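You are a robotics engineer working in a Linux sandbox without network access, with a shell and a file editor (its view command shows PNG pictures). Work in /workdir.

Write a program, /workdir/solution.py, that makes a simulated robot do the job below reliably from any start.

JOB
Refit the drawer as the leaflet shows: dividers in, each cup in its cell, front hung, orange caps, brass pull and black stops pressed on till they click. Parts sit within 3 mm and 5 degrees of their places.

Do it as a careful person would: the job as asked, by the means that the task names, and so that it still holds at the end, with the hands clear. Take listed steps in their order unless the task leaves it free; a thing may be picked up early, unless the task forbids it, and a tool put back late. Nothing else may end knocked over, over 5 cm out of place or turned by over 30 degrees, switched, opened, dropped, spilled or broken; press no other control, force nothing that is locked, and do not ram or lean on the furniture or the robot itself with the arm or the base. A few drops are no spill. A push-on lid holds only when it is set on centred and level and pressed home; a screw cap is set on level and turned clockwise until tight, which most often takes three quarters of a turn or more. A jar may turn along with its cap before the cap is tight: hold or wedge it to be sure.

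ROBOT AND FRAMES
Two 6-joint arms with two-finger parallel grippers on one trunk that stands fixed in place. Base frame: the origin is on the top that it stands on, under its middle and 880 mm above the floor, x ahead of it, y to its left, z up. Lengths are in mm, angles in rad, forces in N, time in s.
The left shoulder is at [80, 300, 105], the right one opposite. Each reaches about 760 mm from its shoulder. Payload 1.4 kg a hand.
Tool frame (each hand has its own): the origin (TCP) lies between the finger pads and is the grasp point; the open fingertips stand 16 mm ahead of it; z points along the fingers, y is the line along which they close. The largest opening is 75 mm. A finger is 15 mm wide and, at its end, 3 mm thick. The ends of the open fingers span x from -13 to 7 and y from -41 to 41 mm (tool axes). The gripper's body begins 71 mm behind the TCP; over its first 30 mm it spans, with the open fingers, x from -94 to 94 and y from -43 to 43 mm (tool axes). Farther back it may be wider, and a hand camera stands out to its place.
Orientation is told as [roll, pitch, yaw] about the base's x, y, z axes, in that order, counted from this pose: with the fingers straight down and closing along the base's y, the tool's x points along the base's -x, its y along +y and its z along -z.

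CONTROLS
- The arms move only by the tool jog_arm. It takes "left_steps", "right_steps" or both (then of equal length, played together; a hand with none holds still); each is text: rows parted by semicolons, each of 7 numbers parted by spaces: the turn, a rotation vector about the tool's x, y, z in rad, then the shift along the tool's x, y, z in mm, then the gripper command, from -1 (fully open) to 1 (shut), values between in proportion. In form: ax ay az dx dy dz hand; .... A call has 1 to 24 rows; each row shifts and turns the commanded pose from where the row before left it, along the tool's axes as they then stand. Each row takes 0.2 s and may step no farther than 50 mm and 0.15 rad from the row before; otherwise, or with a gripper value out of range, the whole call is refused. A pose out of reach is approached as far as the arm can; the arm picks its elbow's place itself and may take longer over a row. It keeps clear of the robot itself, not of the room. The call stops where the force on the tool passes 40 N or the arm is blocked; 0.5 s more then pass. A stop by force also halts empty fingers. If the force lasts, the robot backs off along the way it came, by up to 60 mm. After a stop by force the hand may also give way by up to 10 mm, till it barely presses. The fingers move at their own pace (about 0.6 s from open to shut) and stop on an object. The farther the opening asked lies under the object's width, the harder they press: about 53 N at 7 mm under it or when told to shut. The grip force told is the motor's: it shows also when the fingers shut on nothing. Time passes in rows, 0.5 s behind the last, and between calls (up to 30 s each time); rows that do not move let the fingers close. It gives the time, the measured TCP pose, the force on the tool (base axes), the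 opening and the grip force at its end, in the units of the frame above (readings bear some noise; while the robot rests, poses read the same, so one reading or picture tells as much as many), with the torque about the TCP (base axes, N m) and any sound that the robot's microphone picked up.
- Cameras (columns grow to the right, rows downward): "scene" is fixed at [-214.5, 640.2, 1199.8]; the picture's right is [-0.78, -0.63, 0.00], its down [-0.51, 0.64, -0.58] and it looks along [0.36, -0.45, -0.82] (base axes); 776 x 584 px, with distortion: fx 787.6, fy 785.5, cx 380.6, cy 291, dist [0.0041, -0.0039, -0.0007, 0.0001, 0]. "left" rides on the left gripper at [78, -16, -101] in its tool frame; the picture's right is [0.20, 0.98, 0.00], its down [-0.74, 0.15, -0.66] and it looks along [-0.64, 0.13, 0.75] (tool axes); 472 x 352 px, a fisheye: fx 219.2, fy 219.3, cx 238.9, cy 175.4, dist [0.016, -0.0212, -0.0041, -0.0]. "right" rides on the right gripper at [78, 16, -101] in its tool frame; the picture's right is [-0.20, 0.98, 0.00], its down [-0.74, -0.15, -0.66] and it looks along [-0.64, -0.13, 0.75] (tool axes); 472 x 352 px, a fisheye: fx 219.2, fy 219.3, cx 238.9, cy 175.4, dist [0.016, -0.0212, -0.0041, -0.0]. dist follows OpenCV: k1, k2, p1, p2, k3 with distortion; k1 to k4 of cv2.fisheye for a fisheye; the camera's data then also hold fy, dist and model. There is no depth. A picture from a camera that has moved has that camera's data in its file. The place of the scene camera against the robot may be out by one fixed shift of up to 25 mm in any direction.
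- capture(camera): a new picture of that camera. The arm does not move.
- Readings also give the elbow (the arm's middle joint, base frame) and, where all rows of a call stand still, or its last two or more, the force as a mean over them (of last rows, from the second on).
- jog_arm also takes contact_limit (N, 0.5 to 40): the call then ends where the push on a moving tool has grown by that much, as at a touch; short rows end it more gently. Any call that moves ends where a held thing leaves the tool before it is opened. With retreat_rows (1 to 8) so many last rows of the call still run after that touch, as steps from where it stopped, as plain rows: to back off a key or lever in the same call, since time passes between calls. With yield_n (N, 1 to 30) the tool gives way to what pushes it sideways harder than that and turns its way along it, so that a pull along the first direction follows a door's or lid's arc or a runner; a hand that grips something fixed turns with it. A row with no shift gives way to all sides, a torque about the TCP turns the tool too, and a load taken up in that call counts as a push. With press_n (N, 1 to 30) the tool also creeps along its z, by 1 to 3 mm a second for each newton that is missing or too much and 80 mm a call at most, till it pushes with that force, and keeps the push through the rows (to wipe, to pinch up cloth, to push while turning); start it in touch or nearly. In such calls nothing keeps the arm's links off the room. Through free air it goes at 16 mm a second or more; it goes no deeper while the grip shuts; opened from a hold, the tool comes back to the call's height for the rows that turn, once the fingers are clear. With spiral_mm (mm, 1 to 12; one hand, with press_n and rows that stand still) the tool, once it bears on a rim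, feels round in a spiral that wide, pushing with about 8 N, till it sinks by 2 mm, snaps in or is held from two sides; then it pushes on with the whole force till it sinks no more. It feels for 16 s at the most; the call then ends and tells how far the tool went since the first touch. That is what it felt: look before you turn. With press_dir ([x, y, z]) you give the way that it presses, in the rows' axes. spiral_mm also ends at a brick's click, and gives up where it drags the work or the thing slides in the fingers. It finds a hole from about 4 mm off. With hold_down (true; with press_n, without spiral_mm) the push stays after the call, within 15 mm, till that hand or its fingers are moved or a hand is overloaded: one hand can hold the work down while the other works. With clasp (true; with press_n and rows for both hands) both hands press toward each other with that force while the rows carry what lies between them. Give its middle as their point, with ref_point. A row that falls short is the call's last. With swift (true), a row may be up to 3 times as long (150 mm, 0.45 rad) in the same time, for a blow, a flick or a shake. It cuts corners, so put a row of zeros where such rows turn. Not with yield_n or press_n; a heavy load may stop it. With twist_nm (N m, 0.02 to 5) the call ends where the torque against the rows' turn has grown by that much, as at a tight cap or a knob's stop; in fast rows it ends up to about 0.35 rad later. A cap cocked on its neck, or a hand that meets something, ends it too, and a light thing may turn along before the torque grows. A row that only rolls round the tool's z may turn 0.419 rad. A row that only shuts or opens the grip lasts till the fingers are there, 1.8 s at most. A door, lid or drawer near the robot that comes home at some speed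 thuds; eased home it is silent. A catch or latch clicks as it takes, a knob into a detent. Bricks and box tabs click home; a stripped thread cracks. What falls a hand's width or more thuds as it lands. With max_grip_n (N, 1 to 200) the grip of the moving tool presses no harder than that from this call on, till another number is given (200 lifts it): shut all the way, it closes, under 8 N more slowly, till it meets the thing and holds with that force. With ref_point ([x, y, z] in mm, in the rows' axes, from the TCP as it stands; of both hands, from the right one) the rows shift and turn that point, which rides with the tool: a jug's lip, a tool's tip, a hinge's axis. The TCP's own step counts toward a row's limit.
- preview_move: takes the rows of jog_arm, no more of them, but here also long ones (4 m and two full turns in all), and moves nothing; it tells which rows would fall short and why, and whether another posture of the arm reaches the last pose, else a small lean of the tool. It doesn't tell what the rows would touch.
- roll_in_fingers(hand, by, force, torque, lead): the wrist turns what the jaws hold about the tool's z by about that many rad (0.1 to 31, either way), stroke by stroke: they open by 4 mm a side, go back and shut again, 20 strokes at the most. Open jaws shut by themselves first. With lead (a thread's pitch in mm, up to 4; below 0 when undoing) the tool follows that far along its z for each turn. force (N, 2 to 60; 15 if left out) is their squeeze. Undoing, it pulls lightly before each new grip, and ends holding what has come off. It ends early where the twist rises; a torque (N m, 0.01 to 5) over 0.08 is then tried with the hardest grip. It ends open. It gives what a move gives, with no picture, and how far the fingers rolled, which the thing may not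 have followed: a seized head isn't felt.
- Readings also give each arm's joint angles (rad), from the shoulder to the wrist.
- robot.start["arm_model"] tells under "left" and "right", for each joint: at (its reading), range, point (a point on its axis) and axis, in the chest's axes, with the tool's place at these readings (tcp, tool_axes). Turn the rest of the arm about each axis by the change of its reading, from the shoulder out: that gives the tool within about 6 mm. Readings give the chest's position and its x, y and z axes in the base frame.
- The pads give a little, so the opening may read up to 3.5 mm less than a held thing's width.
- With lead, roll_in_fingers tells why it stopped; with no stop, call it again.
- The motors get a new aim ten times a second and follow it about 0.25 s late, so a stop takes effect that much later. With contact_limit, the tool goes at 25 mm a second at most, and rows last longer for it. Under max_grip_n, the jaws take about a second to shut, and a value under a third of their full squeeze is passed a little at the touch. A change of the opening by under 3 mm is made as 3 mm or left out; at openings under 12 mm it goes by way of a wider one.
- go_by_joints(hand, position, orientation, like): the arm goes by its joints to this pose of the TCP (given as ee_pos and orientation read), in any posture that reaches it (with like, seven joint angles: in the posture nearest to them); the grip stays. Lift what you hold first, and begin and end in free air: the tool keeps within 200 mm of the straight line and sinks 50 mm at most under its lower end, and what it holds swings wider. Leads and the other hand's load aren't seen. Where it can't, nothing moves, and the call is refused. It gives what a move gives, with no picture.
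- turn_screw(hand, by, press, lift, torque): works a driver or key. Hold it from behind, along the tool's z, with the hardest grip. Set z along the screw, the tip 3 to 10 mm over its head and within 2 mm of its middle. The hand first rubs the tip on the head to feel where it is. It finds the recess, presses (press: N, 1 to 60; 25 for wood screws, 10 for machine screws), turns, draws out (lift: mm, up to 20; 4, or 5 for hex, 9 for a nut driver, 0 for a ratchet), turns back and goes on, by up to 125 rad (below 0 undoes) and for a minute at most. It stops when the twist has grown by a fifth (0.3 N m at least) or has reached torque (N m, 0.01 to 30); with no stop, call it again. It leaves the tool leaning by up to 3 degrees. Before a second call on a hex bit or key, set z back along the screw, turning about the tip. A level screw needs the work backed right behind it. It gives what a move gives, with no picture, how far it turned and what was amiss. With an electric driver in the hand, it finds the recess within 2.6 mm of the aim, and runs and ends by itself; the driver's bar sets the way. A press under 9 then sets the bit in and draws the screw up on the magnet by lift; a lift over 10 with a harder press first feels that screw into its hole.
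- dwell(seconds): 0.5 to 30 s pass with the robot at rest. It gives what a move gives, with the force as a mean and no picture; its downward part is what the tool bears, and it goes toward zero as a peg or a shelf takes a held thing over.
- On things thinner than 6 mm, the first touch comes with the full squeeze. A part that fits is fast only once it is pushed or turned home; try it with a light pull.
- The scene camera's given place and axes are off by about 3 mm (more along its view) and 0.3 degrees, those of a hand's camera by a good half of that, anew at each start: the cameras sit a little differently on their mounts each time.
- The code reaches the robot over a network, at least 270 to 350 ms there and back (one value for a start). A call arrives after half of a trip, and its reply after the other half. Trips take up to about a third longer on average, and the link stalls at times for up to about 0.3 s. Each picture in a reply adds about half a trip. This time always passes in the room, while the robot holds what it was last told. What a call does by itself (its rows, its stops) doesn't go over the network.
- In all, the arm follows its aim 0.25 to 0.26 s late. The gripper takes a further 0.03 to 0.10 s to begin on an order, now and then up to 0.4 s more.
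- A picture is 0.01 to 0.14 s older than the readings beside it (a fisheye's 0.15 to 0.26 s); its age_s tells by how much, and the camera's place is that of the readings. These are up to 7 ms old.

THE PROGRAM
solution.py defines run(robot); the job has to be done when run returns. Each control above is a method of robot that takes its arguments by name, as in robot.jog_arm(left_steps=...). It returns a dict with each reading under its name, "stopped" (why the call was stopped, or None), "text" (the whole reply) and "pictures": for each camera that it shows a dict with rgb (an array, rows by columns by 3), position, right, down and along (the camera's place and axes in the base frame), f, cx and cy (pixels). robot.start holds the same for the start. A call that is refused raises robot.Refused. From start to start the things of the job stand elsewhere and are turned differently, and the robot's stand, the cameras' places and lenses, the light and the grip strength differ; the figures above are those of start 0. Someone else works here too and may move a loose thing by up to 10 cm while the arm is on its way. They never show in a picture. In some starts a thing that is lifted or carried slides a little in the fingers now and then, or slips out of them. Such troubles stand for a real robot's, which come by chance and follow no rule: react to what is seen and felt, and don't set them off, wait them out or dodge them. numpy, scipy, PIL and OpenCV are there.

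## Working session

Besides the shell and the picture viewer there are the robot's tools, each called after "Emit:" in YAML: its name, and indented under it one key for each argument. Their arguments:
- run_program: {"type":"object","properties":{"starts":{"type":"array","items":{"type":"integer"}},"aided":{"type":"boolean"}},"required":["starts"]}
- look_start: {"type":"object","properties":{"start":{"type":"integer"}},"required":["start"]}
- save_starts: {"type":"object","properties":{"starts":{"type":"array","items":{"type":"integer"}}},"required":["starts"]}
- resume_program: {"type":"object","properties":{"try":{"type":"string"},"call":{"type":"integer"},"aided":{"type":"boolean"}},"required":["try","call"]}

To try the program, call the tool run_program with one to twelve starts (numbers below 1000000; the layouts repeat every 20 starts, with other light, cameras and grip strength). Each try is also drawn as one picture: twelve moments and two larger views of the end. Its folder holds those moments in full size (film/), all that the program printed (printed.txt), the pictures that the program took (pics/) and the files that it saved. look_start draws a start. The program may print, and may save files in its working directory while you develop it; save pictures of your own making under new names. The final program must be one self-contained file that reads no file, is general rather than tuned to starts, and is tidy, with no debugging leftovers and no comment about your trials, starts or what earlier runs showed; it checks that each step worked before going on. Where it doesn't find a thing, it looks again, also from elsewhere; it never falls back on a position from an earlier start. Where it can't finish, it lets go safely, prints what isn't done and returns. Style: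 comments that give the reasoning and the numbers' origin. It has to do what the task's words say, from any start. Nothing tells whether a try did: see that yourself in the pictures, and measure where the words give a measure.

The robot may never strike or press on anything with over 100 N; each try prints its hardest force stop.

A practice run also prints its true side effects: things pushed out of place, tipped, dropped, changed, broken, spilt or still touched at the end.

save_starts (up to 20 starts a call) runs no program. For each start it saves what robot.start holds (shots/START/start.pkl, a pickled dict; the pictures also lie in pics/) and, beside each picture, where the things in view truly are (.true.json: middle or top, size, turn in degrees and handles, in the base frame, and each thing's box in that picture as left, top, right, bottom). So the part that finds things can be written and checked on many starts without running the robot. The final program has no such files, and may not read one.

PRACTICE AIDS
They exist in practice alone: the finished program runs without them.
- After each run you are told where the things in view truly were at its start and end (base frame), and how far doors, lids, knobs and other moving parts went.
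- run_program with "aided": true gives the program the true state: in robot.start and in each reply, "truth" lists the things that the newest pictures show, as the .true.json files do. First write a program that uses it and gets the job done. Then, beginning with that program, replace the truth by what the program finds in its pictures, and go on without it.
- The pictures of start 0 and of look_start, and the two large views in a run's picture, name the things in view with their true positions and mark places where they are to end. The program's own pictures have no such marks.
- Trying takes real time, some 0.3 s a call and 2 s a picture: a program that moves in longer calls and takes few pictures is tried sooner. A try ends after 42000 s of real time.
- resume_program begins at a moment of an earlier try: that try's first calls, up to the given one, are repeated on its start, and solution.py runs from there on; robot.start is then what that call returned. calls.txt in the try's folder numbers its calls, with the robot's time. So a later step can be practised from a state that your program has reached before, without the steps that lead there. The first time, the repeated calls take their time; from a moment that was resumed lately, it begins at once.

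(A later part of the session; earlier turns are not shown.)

```bash
cd /workdir && cat src/f_skills.py src/g_job.py; cat dev/wrap.py
```

```text
# ---------------------------------------------------------------- handling

TIPS = 16               # mm that the fingertips stand ahead of the tool's origin
WIDE, NARROW = 20, 9    # mm of opening beyond a part's width: to take it, and to let go of it


def held_doubt(arm, scale=1.0):
    """A held part can slide and turn only in the plane of the pads."""
    return spread_of(np.array([2.0 * scale, 0.8, 2.0 * scale]), np.array([0.008, 0.03 * scale, 0.006]),
                     arm.hand.pose[:3, :3])


def offset(part, pose):
    """How far the part's marks are from where pose would put them."""
    return carry(part.pose, part.marks) - carry(pose, part.marks)


class Fitter(Bench):

    # -- choosing an arm and a grip

    def strains(self, arm, part, low, high, extra):
        """For each pair of poses of a part and each grip: a cost of working between the two,
        which grows near a joint's limit and near things. It is endless where that can't be done."""
        grips, widths, _ = (np.array(column) for column in zip(*part.grips))
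        tools = (np.stack([low, high])[:, :, None] @ grips).reshape(2, -1, 4, 4)
        angles, widths = arm.solve(tools), np.tile(widths, len(low))
        margin = arm.margin(angles).min(0)
        solids = self.obstacles(arm, but=[part, part.holders] + self.other(arm).bodies())
        costs = np.full(len(widths), np.inf)
        for width in set(widths):
            usable = np.flatnonzero((widths == width) & (margin > LIMIT_MARGIN))
            clear = room(carry(tools[0, usable], arm.shape(min(width + extra, 75)).skin), solids).min(-1)
            tight = np.maximum(10 - arm.elbow_room(angles[:, usable]).min(0), 0)
            # Far out, the arm is soft and its errors grow.
            far = np.maximum(norm(tools[0, usable, :2, 3] - arm.pedestal.pose[:2, 3], axis=1) - 400, 0)
            cost = 0.02 / (margin[usable] - 0.05) + tight / 30 + far / 60 + 1.5 / np.maximum(clear, 0.3)
            costs[usable] = np.where(clear > 0.3, cost, np.inf)
        return costs.reshape(len(low), -1)

    def resting_places(self, part, count):
        """Random free poses for a part: on its side of the board, or on the table ahead of the drawer."""
        around = self.fixed + [one for one in self.parts if one.found and not one.placed and one is not part]
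        solids, rests = solids_of(around + [self.front] * self.front.placed), []
        foot = np.array([(i, j, 0) for i in SIDES for j in SIDES]) * (6 + part.size / 11) - (0, 0, 1)
        for _ in range(int(part.size.max() / 12)):      # a long part fits in few places
            places = np.vstack([RNG.uniform((-147, 170, BOARD), (200, 430, BOARD), (2000, 3)),
                                RNG.uniform((-230, -120, 0), (-180, 120, 0), (150, 3))])
            places[:, 1] *= np.sign(part.pose[1, 3])
            poses = frame(places, RNG.uniform(-np.pi, np.pi, (len(places), 1)) * (0, 0, 1))
            # It needs ground well round its middle, and 13 mm to everything else.
            poses = poses[room(carry(poses, foot), self.fixed[1].solids()).max(1) < 0]
            for points in (part.marks, part.skin[::3]):
                poses = poses[room(carry(poses, points) + (0, 0, 13), solids).min(1) > 12.9]
            rests += list(poses)
        return RNG.permutation(np.reshape(rests, (-1, 4, 4)))[:count]

    def choose_move(self, part, goal):
        """The arm, grip, width and pose for a part's next move, and whether that pose is its goal.

        Where no single grip serves well, the part is first put down to be taken anew.
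        """
        goals = goal @ frame(turn=np.outer(part.turns, (0, 0, 1)))
        tilts = np.abs([tilt for *_, tilt in part.grips])
        picks, places, options = [], [], []
        for arm in self.arms:
            picks.append(tilts + self.strains(arm, part, part.pose[None], raised(part.pose[None], part.lift), WIDE))
            places.append(self.strains(arm, part, goals, goals @ part.entry[0], NARROW))
            options += [(cost, arm, grip, goals[turn], True)
                        for (turn, grip), cost in np.ndenumerate(picks[-1] + places[-1])]
        if min(option[0] for option in options) > 2:
            rests = self.resting_places(part, 12000 // len(part.grips))
            there = [self.strains(arm, part, rests, raised(rests, part.lift), WIDE) for arm in self.arms]
            onward = np.min([(cost + tilts + place.min(0)).min(1) for cost, place in zip(there, places)], 0)
            # A long part is hard to swing round.
            onward += norm(gap(rests, goal)[:, 3:], axis=1) * part.size.max() / 2000
            for arm, pick, cost in zip(self.arms, picks, there):
                options += [(total, arm, grip, rests[rest], False)
                            for (rest, grip), total in np.ndenumerate(pick + cost + onward[:, None] + 0.5)]
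        for cost, arm, number, pose, final in sorted(options, key=lambda option: option[0])[:20]:
            grip, width, _ = part.grips[number]
            stations = np.array([raised(part.pose, part.lift), part.pose, raised(part.pose, part.lift),
                                 pose @ part.entry[0] if final else raised(pose, part.lift), pose])
            if np.isfinite(cost) and arm.can_follow(arm.solve(stations @ grip)):
                return arm, grip, width, pose, final
        raise Setback("no grip on the %s can be reached" % part.name)

    # -- taking and letting go

    def pick(self, arm, part, grip, width):
        """Grip the part and lift it clear of its neighbours."""
        above = part.size[2] - grip[2, 3] + TIPS + 6    # from here the tips clear its top by 6 mm
        arm.set_opening(min(width + WIDE, 75), max_grip_n=200)
        self.go(arm, arm.solve(raised(part.pose @ grip, above + 14)))
        arm.approach([raised(part.pose @ grip, above)])
        part.known = False
        if self.measure(part, [self.look(arm)], resting_doubt(part, 2.5)) < PART_SEEN:
            part.found = False
            raise Setback("the %s is not where it was" % part.name)
        tool = part.pose @ grip
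        arm.approach([raised(tool, above), tool], speed=24)
        arm.relax()
        arm.set_opening(0, max_grip_n=part.squeeze)
        if not width - 4.5 < arm.opening < width + 2:
            part.found = False
            raise Setback("the fingers missed the %s" % part.name)
        # The pads have centred and squared it; only an offset in their plane is left.
        away = gap(np.eye(4), inv(tool) @ arm.tool()) * (1, 0, 1, 0, 1, 0)
        arm.load, arm.in_hand, arm.width = part, inv(grip @ frame(away[:3], away[3:])), width
        arm.lift(part.lift)

    def release(self, arm):
        """Let go without pressing, and lift the fingertips clear of the part."""
        part, arm.load = arm.load, None
        arm.relax()
        arm.set_opening(min(arm.width + NARROW, 75), max_grip_n=200)
        arm.lift(part.lift)

    def set_down(self, arm, pose):
        """Stand the held part on a free place."""
        part = arm.load
        self.go(arm, arm.solve(raised(pose, part.lift) @ inv(arm.in_hand)))
        arm.slide(raised(pose, 20) @ inv(arm.in_hand), 60)
        self.measure(part, [self.look(arm)], held_doubt(arm))
        arm.approach([raised(pose, h) @ inv(arm.in_hand) for h in (8, -5)], free=False)
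        self.release(arm)
        part.pose = upright(*part.pose[:2, 3], pose[2, 3], np.arctan2(part.pose[1, 0], part.pose[0, 0]))
        part.found = self.measure(part, [self.look(arm)], resting_doubt(part, 2.5)) > PART_SEEN

    # -- fitting

    def watch(self, arm):
        """Measure the held part with both cameras; search farther if it has slid in the fingers."""
        part, views = arm.load, [self.look(arm), self.look(self.other(arm))]
        for scale in (1, 3):
            if self.measure(part, views, held_doubt(arm, scale)) > PART_SEEN:
                return

    def align(self, arm, pose):
        """Hold the part at pose, and learn from there how it lies in the hand."""
        for _ in range(4):
            arm.approach([pose @ inv(arm.in_hand)])
            self.watch(arm)
            if np.abs(offset(arm.load, pose) * (1, 1, 0.5)).max() < 1.6:
                return

    def stir(self, arm, pose, radius):
        """Press lightly and move the held part round pose, first toward its lower side.

        Its friction keeps it some 4 mm behind the command.
        """
        part = arm.load
        downhill = np.arctan2(part.pose[1, 2], part.pose[0, 2])
        shares = np.linspace(0, 1, 25)
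        radii = np.r_[radius * 0.8, radius * (0.5 + shares / 2), 0]
        turns = downhill + np.r_[0, shares * 4 * np.pi, 0]
        poses = frame(np.stack([radii * np.cos(turns), radii * np.sin(turns), 0 * radii], 1)) @ pose
        arm.follow(arm.reach(poses @ inv(arm.in_hand)), SLOW, push=2.0, free=False)

    def lower(self, arm, goal):
        """Take the held part in along its entry and on down. Gives False where it is held up."""
        part = arm.load

        def height():
            return offset(part, goal)[:, 2].max()

        arm.approach(goal @ part.entry[1:] @ inv(arm.in_hand), free=False)
        before = part.gate
        while height() > 2.5:
            if height() > before - 3:
                self.stir(arm, raised(goal, max(height() - 3, 0)), 7)
                if height() > max(before - 3, 2.5):
                    return False
            if part.push_fit:
                break
            before = height()
            arm.slide(raised(goal, max(before - 14, 0)) @ inv(arm.in_hand), SLOW, push=1.5, free=False)
        return True

    def press(self, arm, tool):
        """Push down at a tool pose, harder and harder until it clicks. Gives whether it did."""
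        angles, clicked = arm.reach([tool]), False
        for force in range(5, 36, 5):
            clicked = "click" in arm.follow(angles, 5, push=force, free=False)
            if clicked:
                break
        arm.relax()
        return clicked

    def insert(self, arm, goal):
        """Bring the held part to its goal, while the other hand's camera watches."""
        part, helper = arm.load, self.other(arm)
        self.go(arm, arm.solve(goal @ part.entry[0] @ inv(arm.in_hand)))
        view = self.look(arm)
        self.measure(part, [view], held_doubt(arm))
        helper.set_opening(0)
        self.view_of(helper, part, held_doubt(arm), [view], part.entry[0, 2, 3])
        for attempt in range(6):
            # What failed once is not repeated exactly.
            aim = frame(RNG.normal(size=3) * (0.6, 0.6, 0) * (attempt > 1)) @ goal
            self.align(arm, aim @ part.entry[1])
            if self.lower(arm, aim) and (not part.push_fit or self.press(arm, goal @ inv(arm.in_hand))):
                break
            arm.relax()
            arm.lift(max(part.entry[1, 2, 3] - offset(part, goal)[:, 2].mean(), 0) + 3)
        else:
            raise Setback("the %s does not go in" % part.name)
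        self.release(arm)
        self.measure(part, [self.look(arm), self.look(helper)], spread_of([1.5] * 3, [0.015] * 3))
        part.known = part.placed = True

    def install(self, kind, goal):
        part = next(part for part in self.parts if part.name == kind and not part.placed)
        while not part.placed:
            if not part.found:
                self.find(part)
            arm, grip, width, pose, final = self.choose_move(part, goal)
            self.go(self.other(arm), self.other(arm).home)
            self.pick(arm, part, grip, width)
            (self.insert if final else self.set_down)(arm, pose)

# ---------------------------------------------------------------- the job

CUP_COLOURS = ("red", "blue", "yellow", "white")
FRONT_PLACE = upright(-121, 0, RIM - BRACKET_UNDERSIDE)
CAP_SEAT = FRONT_PLACE[2, 3] + BRACKET_TOP


class Job(Fitter):

    def __init__(self, robot):
        self.front = make_front()
        parts = [self.front]
        parts += [make_divider("long divider", 306, SHORT_GROOVES, 36) for _ in LONG_GROOVES]
        parts += [make_divider("short divider", 206, LONG_GROOVES, 0) for _ in SHORT_GROOVES]
        parts += [make_cup(colour) for colour in CUP_COLOURS] + [make_pull()]
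        parts += [make_plug("orange cap", "orange", 16, 16, 2, FRONT_STUD_TOP - CAP_SEAT) for _ in FRONT_STUDS]
        parts += [make_plug("black stop", "black", 18, 14, 0.6, BACK_STUD_TOP - RIM) for _ in BACK_STUDS]
        super().__init__(robot, parts)
        self.plan = dict(blue=(68.5, 0), red=(0, 60), yellow=(0, -60), white=(-68.5, 0))

    def survey(self):
        views = []
        for arm in self.arms:
            arm.sync()
            arm.set_opening(0)
            arm.slide(raised(arm.tool(), 20), 60)
            arm.follow([arm.solve(hand_pose((0, 190 * arm.sign, 165), -1.4 * arm.sign, 0.1))], FAST)
            views.append(self.look(arm))
            self.go(arm, arm.solve(hand_pose((-20, 70 * arm.sign, 150), -0.3 * arm.sign, 0.15)))
            views.append(self.look(arm))
            arm.home = arm.solve(hand_pose((0, 300 * arm.sign, 160), 0, 0.1))
            spots = np.mgrid[-140:210:25, 190:441:25, 50:51].reshape(3, -1).T * (1., arm.sign, 1)
            for _ in range(5):
                views.append(self.scout(arm, spots, views))
            self.go(arm, arm.home)
        for kind in dict.fromkeys(part.name for part in self.parts):
            self.detect([part for part in self.parts if part.name == kind], views)
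        for part in self.parts:
            if part.found:
                part.holders.pose = part.pose
                self.fixed.append(part.holders)

    def find(self, part):
        raise Setback("lost")

    def steps(self):
        yield self.survey
        for x in LONG_GROOVES:
            yield lambda: self.install("long divider", upright(x, 0, FLOOR, np.pi / 2))
        for y in SHORT_GROOVES:
            yield lambda: self.install("short divider", upright(0, y, FLOOR))
        for colour, (x, y) in self.plan.items():
            yield lambda: self.install(colour + " cup", upright(x, y, FLOOR))
        yield lambda: self.install("front", FRONT_PLACE)
        for x, y in FRONT_STUDS:
            yield lambda: self.install("orange cap", upright(x, y, CAP_SEAT))
        yield lambda: self.install("brass pull", self.front.pose @ frame((-PULL_HOLES, 0, 85 - PULL_SEAT)))
        for x, y in BACK_STUDS:
            yield lambda: self.install("black stop", upright(x, y, RIM))


def run(robot):
    job = Job(robot)
    for step in job.steps():
        step()


# ======================================================== development only
import pickle, time, traceback, functools, base64, zlib
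np.set_printoptions(precision=2, suppress=True, linewidth=200)
LOG = []; DEV = dict(n=0, clock=0.0, job=None, depth=0)
OUT = open('out.txt', 'w')
def say(*a): print('[%d %.0fs]' % (DEV['n'], DEV['clock']) + ' ' * DEV['depth'], *a, file=OUT, flush=True)
class Spy:
    def __init__(s, robot): s.r = robot; s.start = robot.start; s.Refused = robot.Refused
    def __getattr__(s, name):
        f = getattr(s.r, name)
        def g(**kw):
            DEV['n'] += 1
            try: r = f(**kw)
            except s.r.Refused as e: say('REFUSED', name, e); raise
            DEV['clock'] = r.get('clock', DEV['clock'])
            extra = [l for l in r['text'].split('\n') if not l.startswith(('clock', 'left_', 'right_', 'chest', 'left joints', 'right joints', 'truth', 'every row'))]
            if name != 'capture' and (extra or r.get('stopped')): say('  <%s>' % name, r.get('stopped'), ' | '.join(extra)[:400])
            if name == 'capture':
                DEV['pic'] = r['pictures'][kw['camera']]; DEV['truth'] = r.get('truth')
            LOG.append(dict(k=name, n=DEV['n'], kw={k: v for k, v in kw.items() if 'steps' not in k}, side=[k for k in kw if 'steps' in k], r={k: v for k, v in r.items() if k not in ('pictures', 'text')}))
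            return r
        return g
def snapshot(job):
    return dict(parts=[(p.pose.copy(), p.known, p.found, p.placed) for p in job.parts], hands=[(a.hand.pose.copy(), a.hand_opening) for a in (job.left, job.right)], nfixed=len(job.fixed))
def hook(cls, name, after=None, before=None):
    if not hasattr(cls, name): return
    f = getattr(cls, name)
    @functools.wraps(f)
    def g(self, *a, **k):
        pre = before(self, *a, **k) if before else None
        DEV['depth'] += 1
        try: out = f(self, *a, **k)
        finally: DEV['depth'] -= 1
        if after: after(self, out, pre, *a, **k)
        return out
    setattr(cls, name, g)
MM = np.array([1, 1, 1, 1e3, 1e3, 1e3])
def showp(T): return '%s %s' % (np.round(T[:3, 3] + (297, 0, 0), 1), np.round(np.degrees(Rotation.from_matrix(T[:3, :3]).as_euler('xyz')), 1))
def a_locate(s, out, pre, *a): DEV.setdefault('fits', []).append(round(float(out[0]), 2)); DEV['info'] = out[2]
def a_look(s, view, pre, arm):
    say('look', arm.side[0], DEV['fits'][:3], len(DEV['fits']), 'innov', gap(pre, view.pose) * MM); DEV['fits'] = []
    view.n = DEV['n']
    LOG.append(dict(k='look', n=DEV['n'], side=arm.side, pose=view.pose.copy(), info=DEV['info'], located=view.located, angles=arm.angles, motors=arm.motors, command=arm.command, state=arm.state.copy(), load=arm.load and arm.load.name, world=snapshot(s),
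                    pic={k: v for k, v in DEV['pic'].items() if k != 'rgb'}, png=cv2.imencode('.jpg', DEV['pic']['rgb'], [1, 97, cv2.IMWRITE_JPEG_SAMPLING_FACTOR, cv2.IMWRITE_JPEG_SAMPLING_FACTOR_444])[1]))
def a_measure(s, fit, pre, part, views, spread):
    if DEV.get('quiet'): return
    say('measure', part.name, len(views), 'fit %.2f' % fit, 'moved', gap(pre, part.pose) * MM, 'at', showp(part.pose))
    LOG.append(dict(k='measure', n=DEV['n'], part=s.parts.index(part), before=pre, after=part.pose.copy(), spread=spread, views=[v.n for v in views], fit=fit, world=snapshot(s)))
def a_follow(s, out, pre, path, speed, settle=3, push=0, free=True):
    LOG.append(dict(k='follow', n=DEV['n'], side=s.side, q0=pre[0], c0=pre[1], aim=np.array(path[-1]), q1=s.angles, m1=s.motors, c1=s.command, speed=speed, settle=settle, free=free, load=s.load and s.load.name))
    if VERBOSE or not free: say('follow', s.side[0], 'push %g' % np.max(push), 'err', np.round((s.angles - path[-1]) * 1e3).astype(int), 'xyz', np.round(gap(s.tool(path[-1]), s.tool()) * MM, 1), 'z %.1f' % (s.load or s.hand).pose[2, 3])
hook(Bench, 'locate', a_locate); hook(Bench, 'look', a_look, lambda s, arm: arm.camera())
hook(Bench, 'measure', a_measure, lambda s, part, *a: part.pose.copy())
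hook(Arm, 'follow', a_follow, lambda s, *a, **k: (s.angles, s.command))
hook(Arm, 'set_opening', lambda s, o, p, w, **k: say('opening', s.side[0], w, '->', s.opening))
hook(Bench, 'route', lambda s, o, p, arm, goal: say('route', arm.side[0], 'to', showp(arm.tool(goal) @ DOWN), 'ok' if o is not None else 'NONE'))
hook(Fitter, 'choose_move', lambda s, o, p, part, *a: say('grip', o[0].side, part.name, 'pick', showp(part.pose @ o[1] @ DOWN), 'w', o[2], 'place', showp(o[3] @ o[1] @ DOWN), 'final' if o[4] else 'RELAY'))
hook(Bench, 'detect', lambda s, o, p, tw, v: say('DETECT', tw[0].name, *[showp(t.pose) if t.found else None for t in tw]), lambda s, *a: DEV.update(quiet=True))
hook(Bench, 'detect', lambda *a: DEV.update(quiet=False))
hook(Fitter, 'lower', lambda s, o, p, arm, goal, *a, **k: say('SINK', o, 'offset', offset(arm.load, goal).mean(0), offset(arm.load, goal)[:, 2]))
for _n in ('insert', 'pick', 'align', 'release', 'stir', 'press', 'find', 'set_down'): hook(Fitter, _n, None, (lambda n: lambda s, *a, **k: say(n.upper(), *[x.name for x in a if isinstance(x, Part)]))(_n))
ARM_KEYS = ('state', 'spread', 'motors', 'play', 'leads', 'lead_spread', 'tie', 'ties', 'command', 'synced', 'asked_opening', 'seen_at', 'home', 'mount', 'rest', 'points', 'axes', 'screws', 'rest_tool', 'limits')
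def save_state(job): return dict(arms=[{k: getattr(a, k) for k in ARM_KEYS} for a in (job.left, job.right)], parts=[(p.pose, p.known, p.found, p.placed, p.holders.pose if p.holders in job.fixed else None) for p in job.parts], plan=getattr(job, 'plan', None), n=DEV['n'])
def load_state(job, st):
    for a, d in zip((job.left, job.right), st['arms']):
        a.__dict__.update(d); a.hand_opening = None; a.read(job.left.robot.start)
    for p, d in zip(job.parts, st['parts']):
        p.pose, p.known, p.found, p.placed, h = d
        if h is not None: p.holders.pose = h; job.fixed.append(p.holders)
    job.plan = st['plan']
    DEV['n'] = st['n']
def run(robot):
    t0 = time.time(); states = {}
    try:
        job = DEV['job'] = Job(Spy(robot)); LOG.append(dict(k='start', n=0, r=robot.start))
        if RESUME: load_state(job, pickle.loads(zlib.decompress(base64.b64decode(RESUME))))
        for i, step in enumerate(job.steps()):
            if i not in STEPS: continue
            states[i] = pickle.dumps(save_state(job)); say('=== STEP', i, 'real %.0f' % (time.time() - t0)); step()
            states[i + 1] = pickle.dumps(save_state(job))
    except Exception:
        say(traceback.format_exc()); print('step', i, traceback.format_exc().strip().split('\n')[-1][:200])
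    say('END real %.0f' % (time.time() - t0))
    pickle.dump(dict(log=LOG, states=states), open('log.pkl', 'wb'))
```

```bash
cd /workdir && sed -n 58,72p src/d_arm.py; cat dev/ld.py; ls runs | tail -8; ls dev
```

```text
    # -- kinematics

    def chain(self, angles):
        """The model's tool pose and Jacobian in the robot's frame, and the joints' places."""
        change = (angles - self.rest)[..., None, None]
        steps = (np.eye(4) + np.sin(change) * self.screws
                 + (1 - np.cos(change)) * (self.screws @ self.screws))
        links = [steps[..., 0, :, :]]
        for joint in range(1, 6):
            links.append(links[-1] @ steps[..., joint, :, :])
        tool, links = links[-1] @ self.rest_tool, np.stack(links, -3)
        axes = (links[..., :3, :3] @ self.axes[..., None])[..., 0]
        places = carry(links, self.points[:, None])[..., 0, :]
        slopes = np.concatenate([np.cross(axes, tool[..., None, :3, 3] - places), axes], -1)
        return tool, np.swapaxes(slopes, -1, -2), places
# load sources + a run's log for offline work
import sys,pickle,time,glob
exec(''.join(open(f).read() for f in sorted(glob.glob('/workdir/src/*.py'))))
np.set_printoptions(precision=2,suppress=True,linewidth=190)
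class Fake:
    class Refused(Exception): pass
    def preview_move(s,**k): return dict(text='')
def showp(T): return '%s %s' % (np.round(T[:3, 3] + (297, 0, 0), 1), np.round(np.degrees(Rotation.from_matrix(T[:3, :3]).as_euler('xyz')), 1))
MM=np.array([1,1,1,1e3,1e3,1e3])
class Run:
    def __init__(s,name):
        s.dir=glob.glob('/workdir/runs/%s*'%name)[0]; d=pickle.load(open(s.dir+'/log.pkl','rb')); s.log=d['log']; s.states=d['states']
        s.robot=Fake(); s.robot.start=s.log[0]['r']; s.job=Job(s.robot); s.looks={e['n']:e for e in s.log if e['k']=='look'}
        if s.states:
            for a,d in zip((s.job.left,s.job.right),pickle.loads(s.states[min(s.states)])['arms']): a.__dict__.update(d)
    def world(s,w):
        for p,d in zip(s.job.parts,w['parts']):
            if len(d)==4: p.pose,p.known,p.found,p.placed=d[0].copy(),*d[1:]
        for a,(pose,o) in zip((s.job.left,s.job.right),w['hands']):
            a.opening=o; a.load=None; a.update_bodies(); a.hand.pose=pose.copy()
    def at(s,n):
        for e in s.looks.values():
            if e['n']<=n:
                a=getattr(s.job,e['side']); a.state=e['state']; a.angles=e['angles']; a.motors=e['motors']; a.command=e['command']; last=e
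        s.world(last['world'])
    def view(s,n):
        e=s.looks[n]; a=getattr(s.job,e['side']); rgb=cv2.imdecode(e['png'],1)
        o=e['world']['hands'][e['side']=='right'][1]
        v=View(a.lens,e['pose'].copy(),a.lens.mask(make_hand(o),a.mount),rgb); v.arm=a; v.rgb=rgb; v.n=n; v.located=e['located']; return v
    def overlay(s,view,things,sc=2,dots=True,label=''):
        im=cv2.resize(view.rgb,None,fx=sc,fy=sc,interpolation=cv2.INTER_CUBIC)
        if dots:
          for th in things:
            for e in view.visible_edges([th],s.job.obstacles(view.arm)):
              for t in (.25,.75):
                u=(view.pixels(e[0]*t+e[1]*(1-t))+.5)*sc-.5; cv2.circle(im,tuple(np.round(u*16).astype(int)),10,(0,255,0) if isinstance(th,Part) else (0,255,255),-1,cv2.LINE_AA,4)
        im=np.ascontiguousarray(im[::-1,::-1]); return im
def sheet(ims,cols,f='v/a.png',labels=None):
    ims=[np.ascontiguousarray(i) for i in ims]
    for i,l in zip(ims,labels or []): cv2.putText(i,str(l),(4,14),0,.5,(255,255,0),1)
    while len(ims)%cols: ims.append(ims[0]*0)
    cv2.imwrite('/workdir/'+f,np.vstack([np.hstack(ims[i:i+cols]) for i in range(0,len(ims),cols)])[...,::-1])
def crop(r,n,P,half=45,size=400,things=(),gain=1.3):
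    """virtual pinhole view toward P (base frame), up = z"""
    v=r.view(n); P=np.array(P,float)-(297,0,0); eye=v.pose[:3,3]; w=(P-eye)/norm(P-eye); up=np.array([0,0,1.]) if abs(w[2])<.95 else np.array([1.,0,0])
    rt=np.cross(w,up); rt/=norm(rt); dn=np.cross(w,rt); g=(np.arange(size)-size/2+.5)/size*2*half
    pts=P+g[None,:,None]*rt+g[:,None,None]*dn; px=v.pixels(pts).astype(np.float32)
    im=cv2.remap(v.rgb,px,None,cv2.INTER_CUBIC); im=(255*np.clip(im/255.*gain,0,1)**.8).astype(np.uint8)
    def to(Q):
        d=Q-eye; d=d/(d@w)[...,None]*norm(P-eye); return (np.stack([d@rt,d@dn],-1)/half/2*size+size/2-.5)
    for th in things:
        for e in v.visible_edges([th],th.solids()):
            for t in (.15,.5,.85): cv2.circle(im,tuple(np.round(to(e[0]*t+e[1]*(1-t))*16).astype(int)),12,(0,255,255),-1,cv2.LINE_AA,4)
    return im
def view_list(r):
    import re
    return [(int(m[1]),np.array(m[2].split(),float)+(0 if 1 else 0),m[3]) for m in re.finditer(r'\[(\d+) \d+s\] VIEW \[(.*?)\] (.*)',open(r.dir+'/printed.txt').read())]
def truth(dirname, which='start'):
    import json,re
    n=int(dirname.split('start')[-1])%20; out={}
    for f in glob.glob('/workdir/shots/%d/pics/*scene.true.json'%n):
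        d=json.load(open(f))
        for t in (d if isinstance(d,list) else d.get('things',d)): out[t['name'],tuple(t['centre'])]=t
    T=[]
    for (name,c),t in out.items():
        nm={'sage drawer front panel':'front','brass edge pull':'brass pull','locking cap':'orange cap','rubber stop':'black stop'}.get(name,name.replace(' insert',''))
        if not any(w in nm for w in ('front','pull','cap','stop','divider',' cup')): continue
        yaw=np.radians(t['yaw']+(0 if 'divider' in nm else 90)); c=np.array(c)
        if nm=='front': c=c+(0,-17.5,0)
        T.append((nm,upright(c[0]-297,c[1],t['foot_top_z'][0],yaw)))
    return T
017_start36
017_start37
017_start38
017_start39
018_start40
018_start41
018_start42
018_start43
V.pkl
base.py
cam.py
det.py
dry.py
exp1.py
exp2.py
exp3.py
exp4.py
exp5.py
exp6.py
exp7.py
exp8.py
feat.py
fl.py
fl2.py
harness.py
kinfit.py
ld.py
leaf.py
mdl.py
mont.py
offl.py
pfit.py
poses15.pkl
pv.py
reloc.py
replay.py
rv_016.pkl
t.py
trk.py
tv_016.pkl
tv_017.pkl
wrap.py
```

```bash
cd /workdir && sed -n 1,200p runs/018_start41/out.txt | cut -c1-220
```

```text
[0 0s] === STEP 0 real 0
[2 3s] opening l 0 -> 0.0
[5 10s] look l [0.41] 1 innov [ -8.73  -5.89  -4.7  -42.79 -58.58  52.07]
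[6 10s] route l to [277.  70. 150.] [ -0.   -8.6 -17.2] ok
[8 15s] look l [0.52] 1 innov [-5.65  1.05 -2.2   1.73 -3.07  4.07]
[9 15s] route l to [218.4 278.5 187.5] [  0.  -16.4 -17.1] ok
[11 20s] look l [0.38] 1 innov [-2.32  0.8  -0.62 -0.64 -4.82 -1.63]
[12 20s] route l to [295.3 313.7 157.7] [  0.  -12.7 -63.4] ok
[14 25s] look l [0.35] 1 innov [ 0.71  0.28 -0.75 -2.81  0.05 -1.7 ]
[15 25s] route l to [326.5 223.1 146.3] [   0.     7.9 -115.1] ok
[17 30s] look l [0.42] 1 innov [-0.79 -1.11 -0.64  2.69  8.56 -1.77]
[18 30s] route l to [289.1 221.8 170. ] [  0.  -10.2   6.7] ok
[21 39s] look l [0.43] 1 innov [ 0.25  0.59  0.67 -1.99 -8.31  2.77]
[22 39s] route l to [397.  265.1 158.9] [  0.   11.9 114.4] ok
[25 48s] look l [0.41] 1 innov [ 1.42  0.54 -1.7  -2.68 14.8   0.03]
[26 48s] route l to [294.4 300.5 157.1] [-0.1 -5.4 -0. ] ok
[29 56s] opening r 0 -> 0.0
[32 64s] look r [0.42] 1 innov [ -0.13   2.28  -2.39  26.32 -14.95 -22.21]
[33 64s] route r to [277. -70. 150.] [ 0.  -8.6 17.2] ok
[35 69s] look r [0.46] 1 innov [-2.51 -1.29 -2.61 -2.78 -5.34 -5.52]
[36 69s] route r to [ 202.4 -251.9  153.7] [-0.  -4.2 31.5] ok
[38 73s] look r [0.36] 1 innov [-1.57  1.24 -1.41 -5.67 -7.56  3.35]
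[39 73s] route r to [ 340.  -366.6  153. ] [ 0.  -5.5 61. ] ok
[41 78s] look r [0.35] 1 innov [-0.94 -1.18 -1.26  2.28  4.11 -0.08]
[42 78s] route r to [ 281.7 -316.5  175.9] [ -0.  -12.8  53.1] ok
[44 82s] look r [0.37] 1 innov [-0.28 -0.3  -0.24  6.07  1.15 -2.83]
[45 82s] route r to [ 216.5 -406.2  172.9] [  0.  -14.8   5. ] ok
[47 87s] look r [0.36] 1 innov [ 1.42 -2.21 -0.31 -1.05 -2.81 -5.19]
[48 87s] route r to [ 343.2 -289.   153.1] [ 0.  -6.8 76.3] ok
[50 93s] look r [0.34] 1 innov [-0.27  0.13 -0.4  -0.41  4.2   1.13]
[51 93s] route r to [ 294.3 -299.9  159.6] [-0.4 -5.7  0.1] ok
[52 98s]  DETECT front [ 340.5 -410.6   17.6] [-0.2  0.7 89.7]
[52 98s]  DETECT long divider [327.5 407.   15.5] [1.1 0.4 0.2] [327.9 370.3  15.5] [0.5 0.2 0.2]
[52 98s]  DETECT short divider [284.  333.3  16. ] [0.3 0.1 0.2] [284.8 222.4  16.1] [-0.9  0.1 -0. ] [283.8 296.5  16. ] [ 0.4 -0.1  0.1] [283.9 259.3  15.7] [-0.3  0.1  0. ]
[52 98s]  DETECT red cup [ 314.1 -308.    17.5] [ 0.6  0.1 -0.3]
[52 98s]  DETECT blue cup [ 314.8 -226.8   17.1] [ 0.1  0.1 -1.3]
[52 98s]  DETECT yellow cup [ 406.7 -244.    16.6] [0.2 0.1 0.5]
[52 98s]  DETECT white cup [ 405.9 -325.4   17.3] [ 0.2  0.1 -1.2]
[52 98s]  DETECT brass pull [ 182.4 -292.    23.7] [-0.1  0.  -0. ]
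[52 98s]  DETECT orange cap [ 233.2 -271.    16.8] [ 0.  -0.  -0.9] [ 249.7 -212.4   17. ] [-0.   0.   0.5]
[52 98s]  DETECT black stop [ 192.7 -213.6   15.5] [  0.   -0.  -28.2] [ 249.  -305.8   15.4] [ 0.   0.  25.5]
[52 98s] === STEP 1 real 148
[53 98s] grip left long divider pick [327.7 406.5  42.5] [  1.2 -24.9  -0.3] w 6 place [331.   0.  57.] [  0.  -25.2 -90. ] final
[53 98s] PICK long divider
[54 130s]  opening l 26 -> 26.0
[55 130s]  route l to [327.7 406.5  87.5] [  1.2 -24.9  -0.3] ok
[58 136s]  look l [0.47] 1 innov [-2.8   0.06  2.01 10.42 -6.22 -3.01]
[58 136s]  measure long divider 1 fit 0.51 moved [ 0.38  0.82 -0.03  0.16  0.2   0.66] at [327.9 407.9  15.5] [1.1 0.4 0.2]
[61 143s]  opening l 0 -> 5.3
[62 146s] INSERT
[63 146s]  route l to [331.    0.3 144.3] [  0.  -22.9 -90. ] ok
[66 157s]  look l [0.52] 1 innov [-1.1   0.36 -0.16  4.79  2.62 -1.81]
[66 157s]  measure long divider 1 fit 0.54 moved [  0.05  -0.59  -2.38 -35.76  -0.2   -5.47] at [329.3   1.3 114.5] [ -0.1   0.3 -90.3]
[67 159s]  opening r 0 -> 0.0
[68 159s]  route r to [170.  -32.8 212.2] [ -0.  -34.7  77.8] ok
[70 165s]  look r [0.35] 1 innov [-0.48 -2.49  0.58 14.37 -3.15  1.52]
[70 165s]  ALIGN
[72 168s]   look l [0.5] 1 innov [ 0.23 -0.42 -0.08  2.03 -2.91 -2.69]
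[73 168s]   look r [0.35] 1 innov [-0.   -0.5  -0.84  1.41 -0.58  1.47]
[73 168s]   measure long divider 2 fit 0.42 moved [ 0.06  0.16 -1.05 42.73 -3.29  0.04] at [332.    0.1  99.2] [  0.3   4.2 -90.1]
[75 173s]   look l [0.49] 1 innov [-0.27 -0.18  0.29 -0.37 -1.38 -0.44]
[76 173s]   look r [0.35] 1 innov [-0.07 -0.16 -0.55  0.43 -0.23  2.04]
[76 173s]   measure long divider 2 fit 0.41 moved [-0.03  0.04 -0.16  1.91 -1.16  0.17] at [329.6   1.2  94.7] [ -0.1   2.8 -90. ]
[78 177s]   look l [0.51] 1 innov [-0.04  0.08  0.25  0.68 -0.58 -0.44]
[79 177s]   look r [0.37] 1 innov [-0.07 -0.14 -0.4   0.34 -0.    2.12]
[79 177s]   measure long divider 2 fit 0.40 moved [-0.02  0.03  0.19 -1.78 -0.71  0.05] at [331.    0.2  97.2] [  0.1   2.1 -90. ]
[81 186s]   follow l push 0 err [ 1  8 -6  9  5 -2] xyz [-0.   1.  -1.9 11.5  3.9 -0.9] z 76.9
[82 189s]   follow l push 1.5 err [ 3  8  7 -8  6  2] xyz [-0.2 -0.1 -5.   9.4  2.1  0.8] z 59.6
[83 192s]   follow l push 1.5 err [ 3  2  3 -2  6  2] xyz [-0.4  0.1 -1.5  5.3 -1.3  0.6] z 45.6
[84 194s]   follow l push 1.5 err [2 1 1 0 4 1] xyz [-0.5  0.  -0.8  4.3 -0.5  0.2] z 31.6
[84 194s]  SINK True offset [-0.47  0.13  1.61] [2.28 2.28 0.95 0.95]
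[84 194s]  RELEASE
[86 197s]   opening l 15 -> 15.2
[88 200s]  look l [0.48] 1 innov [-0.14  0.56 -0.08 -0.5   1.36  2.04]
[89 200s]  look r [0.38] 1 innov [-0.46 -0.51 -0.87  0.21  0.06  2.74]
[89 200s]  measure long divider 2 fit 0.47 moved [  0.35  -0.03  -0.66   9.47 -21.92  -0.36] at [330.9   0.1  31. ] [  1.3   0.8 -90. ]
[89 200s] === STEP 2 real 282
[90 200s] grip left long divider pick [328.  370.1  42.5] [  0.5 -14.7   0.1] w 6 place [263.   0.  57.] [  0.  -14.9 -90. ] final
[91 200s] route r to [ 295.2 -299.9  155.9] [-0.4 -5.9  0.3] ok
[92 207s] PICK long divider
[93 209s]  opening l 26 -> 26.2
[94 209s]  route l to [328.  370.1  87.5] [  0.5 -14.7   0.1] ok
[97 218s]  look l [0.48] 1 innov [ 0.15  0.27  0.03  1.47 -6.21 -0.4 ]
[97 218s]  measure long divider 1 fit 0.48 moved [ 0.18  0.08 -0.01  0.07 -0.2  -0.22] at [328.1 370.4  15.5] [0.5 0.2 0.2]
[100 226s]  opening l 0 -> 5.3
[101 229s] INSERT
[102 229s]  route l to [263.    0.6 144.9] [ -0.  -12.8 -90. ] ok
[105 238s]  look l [0.47] 1 innov [-0.4   0.13 -0.52  4.94  5.89 -1.99]
[105 238s]  measure long divider 1 fit 0.43 moved [-0.12 -0.54  0.22 -9.18 -8.28 -1.15] at [262.2  -0.9 114.7] [ -0.    2.2 -90.1]
[106 241s]  opening r 0 -> 0.0
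[107 241s]  route r to [ 111.  -111.5  104. ] [  0.  -16.4 100.6] ok
[109 247s]  look r [0.36] 1 innov [-1.6   1.97  0.3   1.9   3.57 -4.98]
[109 247s]  ALIGN
[111 251s]   look l [0.49] 1 innov [ 0.35  0.2   0.35 -0.21 -1.84 -0.07]
[112 251s]   look r [0.33, 0.33] 2 innov [-0.67 -0.37 -0.08  2.26  1.97  0.05]
[112 251s]   measure long divider 2 fit 0.44 moved [ 0.12  0.33 -2.68 10.96  0.92 -4.03] at [263.4  -0.9  91.9] [ -0.2   3.  -90.4]
[114 255s]   look l [0.49] 1 innov [ 0.2   0.1   0.15 -0.21  0.42 -0.27]
[115 255s]   look r [0.34] 1 innov [-0.21  0.03 -0.14 -2.2   0.38 -0.05]
[115 255s]   measure long divider 2 fit 0.45 moved [ 0.14 -0.61 -0.17 -7.54 -0.33 -0.61] at [263.3   0.3  98.9] [  0.2   1.7 -90. ]
[117 264s]   follow l push 0 err [ 2 -9 -8 21 12  0] xyz [-0.8  3.6  4.8 10.8 -6.8  1.1] z 83.6
[117 264s]   STIR
[119 272s]    follow l push 2 err [ 3  2  3 18  4  8] xyz [-3.8  3.8 -1.7 21.3 12.5  5.2] z 80.5
[119 272s]  SINK False offset [-4.18  4.46 50.52] [53.82 53.75 47.3  47.22]
[121 276s]  ALIGN
[123 279s]   look l [0.48] 1 innov [ 0.04  0.11 -0.26  1.39  0.43  0.03]
[124 279s]   look r [0.34] 1 innov [-0.91 -0.32 -0.94 -5.42  2.59  2.29]
[124 279s]   measure long divider 2 fit 0.47 moved [-0.01  0.95  0.   26.93 -1.42 -2.93] at [262.7   3.1  98.5] [ -0.    3.7 -89.9]
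[126 284s]   look l [0.48] 1 innov [ 0.04  0.33 -0.09  0.39 -0.91 -1.03]
[127 284s]   look r [0.34] 1 innov [-0.16  0.05  0.   -1.45  0.04  0.45]
[127 284s]   measure long divider 2 fit 0.45 moved [ 0.02  0.57  0.2  -0.4  -1.77 -0.22] at [262.9   2.2  97.7] [  0.3   2.1 -90. ]
[129 293s]   follow l push 0 err [-1  2 -1  5  2 -4] xyz [ 0.1  1.  -0.4  5.4  0.7 -2.3] z 78.4
[130 295s]   follow l push 1.5 err [ 1  3  4 -4  1 -2] xyz [-0.   0.  -2.3  3.4  0.6 -2.4] z 62.9
[131 298s]   follow l push 1.5 err [ 0  0  1 -2  2 -2] xyz [ 0.4 -0.2 -0.2 -0.2 -2.5 -1.8] z 49.2
[132 301s]   follow l push 1.5 err [ 0  1  0 -1  1 -1] xyz [ 0.4 -0.1 -0.4  0.7 -1.6 -1. ] z 34.9
[133 303s]   follow l push 1.5 err [ 0 -3 -1  2  1 -1] xyz [ 0.3  0.1  1.2 -0.9 -2.8 -1. ] z 31.2
[133 303s]  SINK True offset [0.4 0.1 1.2] [1.06 1.08 1.33 1.35]
[133 303s]  RELEASE
[135 306s]   opening l 15 -> 15.2
[137 309s]  look l [0.45] 1 innov [-0.15  0.38  0.39  1.5   1.24  1.89]
[138 309s]  look r [0.36] 1 innov [-0.3   0.28 -0.66 -2.98  1.54 -0.13]
[138 309s]  measure long divider 2 fit 0.48 moved [-0.23  1.5  -1.29  8.43 -8.24  2.46] at [263.2   1.6  29.9] [  0.6   0.4 -89.9]
[138 309s] === STEP 3 real 460
[139 309s]    <preview_move> None left hand would fall short: row 4, 5 (row 4: the arm would meet the other arm; short by 48.0 mm and 0.14 rad; no clear posture reaches the last pose from here; it does with the tool turn
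[140 309s]    <preview_move> None left hand would fall short: row 4, 5 (row 4: the arm would meet the other arm; short by 122.0 mm and 0.297 rad; no clear posture reaches the last pose from here)
[141 309s]    <preview_move> None left hand would fall short: row 4, 5 (row 4: the arm would meet the other arm; short by 31.0 mm and 0.105 rad; no clear posture reaches the last pose from here; it does with the tool tur
[142 309s]    <preview_move> None left hand would fall short: row 4, 5 (row 4: the arm would meet the other arm; short by 60.0 mm and 0.192 rad; no clear posture reaches the last pose from here; it does with the tool tur
[143 309s]    <preview_move> None left hand would fall short: row 4, 5 (row 4: the arm would meet the other arm; short by 88.0 mm and 0.279 rad; no clear posture reaches the last pose from here; it does with the tool tur
[144 309s]    <preview_move> None left hand would fall short: row 4, 5 (row 4: the arm would meet the other arm; short by 151.0 mm and 0.349 rad; no clear posture reaches the last pose from here)
[145 309s]    <preview_move> None left hand would fall short: row 4, 5 (row 4: the arm would meet the other arm; short by 67.0 mm and 0.244 rad; no clear posture reaches the last pose from here; it does with the tool tur
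[146 309s]    <preview_move> None left hand would fall short: row 4, 5 (row 4: the arm would meet the other arm; short by 37.0 mm and 0.14 rad; no clear posture reaches the last pose from here; it does with the tool turn
[147 309s]    <preview_move> None left hand would fall short: row 4, 5 (row 4: the arm would meet the other arm; short by 64.0 mm and 0.227 rad; no clear posture reaches the last pose from here; it does with the tool tur
[148 309s]    <preview_move> None left hand would fall short: row 4, 5 (row 4: the arm would meet the other arm; short by 79.0 mm and 0.279 rad; no clear posture reaches the last pose from here; it does with the tool tur
[149 309s]    <preview_move> None left hand would fall short: row 4, 5 (row 4: the arm would meet the other arm; short by 116.0 mm and 0.384 rad; no clear posture reaches the last pose from here; it does with the tool tu
[150 309s]    <preview_move> None left hand would fall short: row 4, 5 (row 4: the arm would meet the other arm; short by 111.0 mm and 0.384 rad; no clear posture reaches the last pose from here; it does with the tool tu
[151 309s]    <preview_move> None left hand would fall short: row 4, 5 (row 4: the arm would meet the other arm; short by 58.0 mm and 0.244 rad; no clear posture reaches the last pose from here; it does with the tool tur
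[152 309s]    <preview_move> None left hand would fall short: row 4, 5 (row 4: the arm would meet the other arm; short by 163.0 mm and 0.367 rad; no clear posture reaches the last pose from here; it does with the tool tu
[153 309s]    <preview_move> None left hand would fall short: row 4, 5 (row 4: the arm would meet the other arm; short by 43.0 mm and 0.192 rad; no clear posture reaches the last pose from here; it does with the tool tur
[154 309s]    <preview_move> None left hand would fall short: row 4, 5 (row 4: the arm would meet the other arm; short by 17.0 mm and 0.087 rad; another posture of the arm reaches the last pose)
[155 309s]    <preview_move> None left hand would fall short: row 4, 5 (row 4: the arm would meet the other arm; short by 39.0 mm and 0.175 rad; no clear posture reaches the last pose from here; it does with the tool tur
[156 309s]    <preview_move> None left hand would fall short: row 4, 5 (row 4: the arm would meet the other arm; short by 107.0 mm and 0.367 rad; no clear posture reaches the last pose from here; it does with the tool tu
[157 309s]    <preview_move> None left hand would fall short: row 4, 5 (row 4: the arm would meet the other arm; short by 116.0 mm and 0.436 rad; no clear posture reaches the last pose from here; it does with the tool tu
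[158 309s]    <preview_move> None left hand would fall short: row 4, 5 (row 4: the arm would meet the other arm; short by 39.0 mm and 0.175 rad; no clear posture reaches the last pose from here; it does with the tool tur
[158 309s] Traceback (most recent call last):
  File "solution.py", line 1595, in run
    states[i] = pickle.dumps(save_state(job)); say('=== STEP', i, 'real %.0f' % (time.time() - t0)); step()
                                                                                                     ~~~~^^
  File "solution.py", line 1500, in <lambda>
    yield lambda: self.install("short divider", upright(0, y, FLOOR))
                  ~~~~~~~~~~~~^^^^^^^^^^^^^^^^^^^^^^^^^^^^^^^^^^^^^^^
  File "solution.py", line 1445, in install
    arm, grip, width, pose, final = self.choose_move(part, goal)
                                    ~~~~~~~~~~~~~~~~^^^^^^^^^^^^
  File "solution.py", line 1548, in g
    try: out = f(self, *a, **k)
               ~^^^^^^^^^^^^^^^
  File "solution.py", line 1314, in choose_move
    raise Setback("no grip on the %s can be reached" % part.name)
<run_path>.Setback: no grip on the short divider can be reached

[158 309s] END real 492
```

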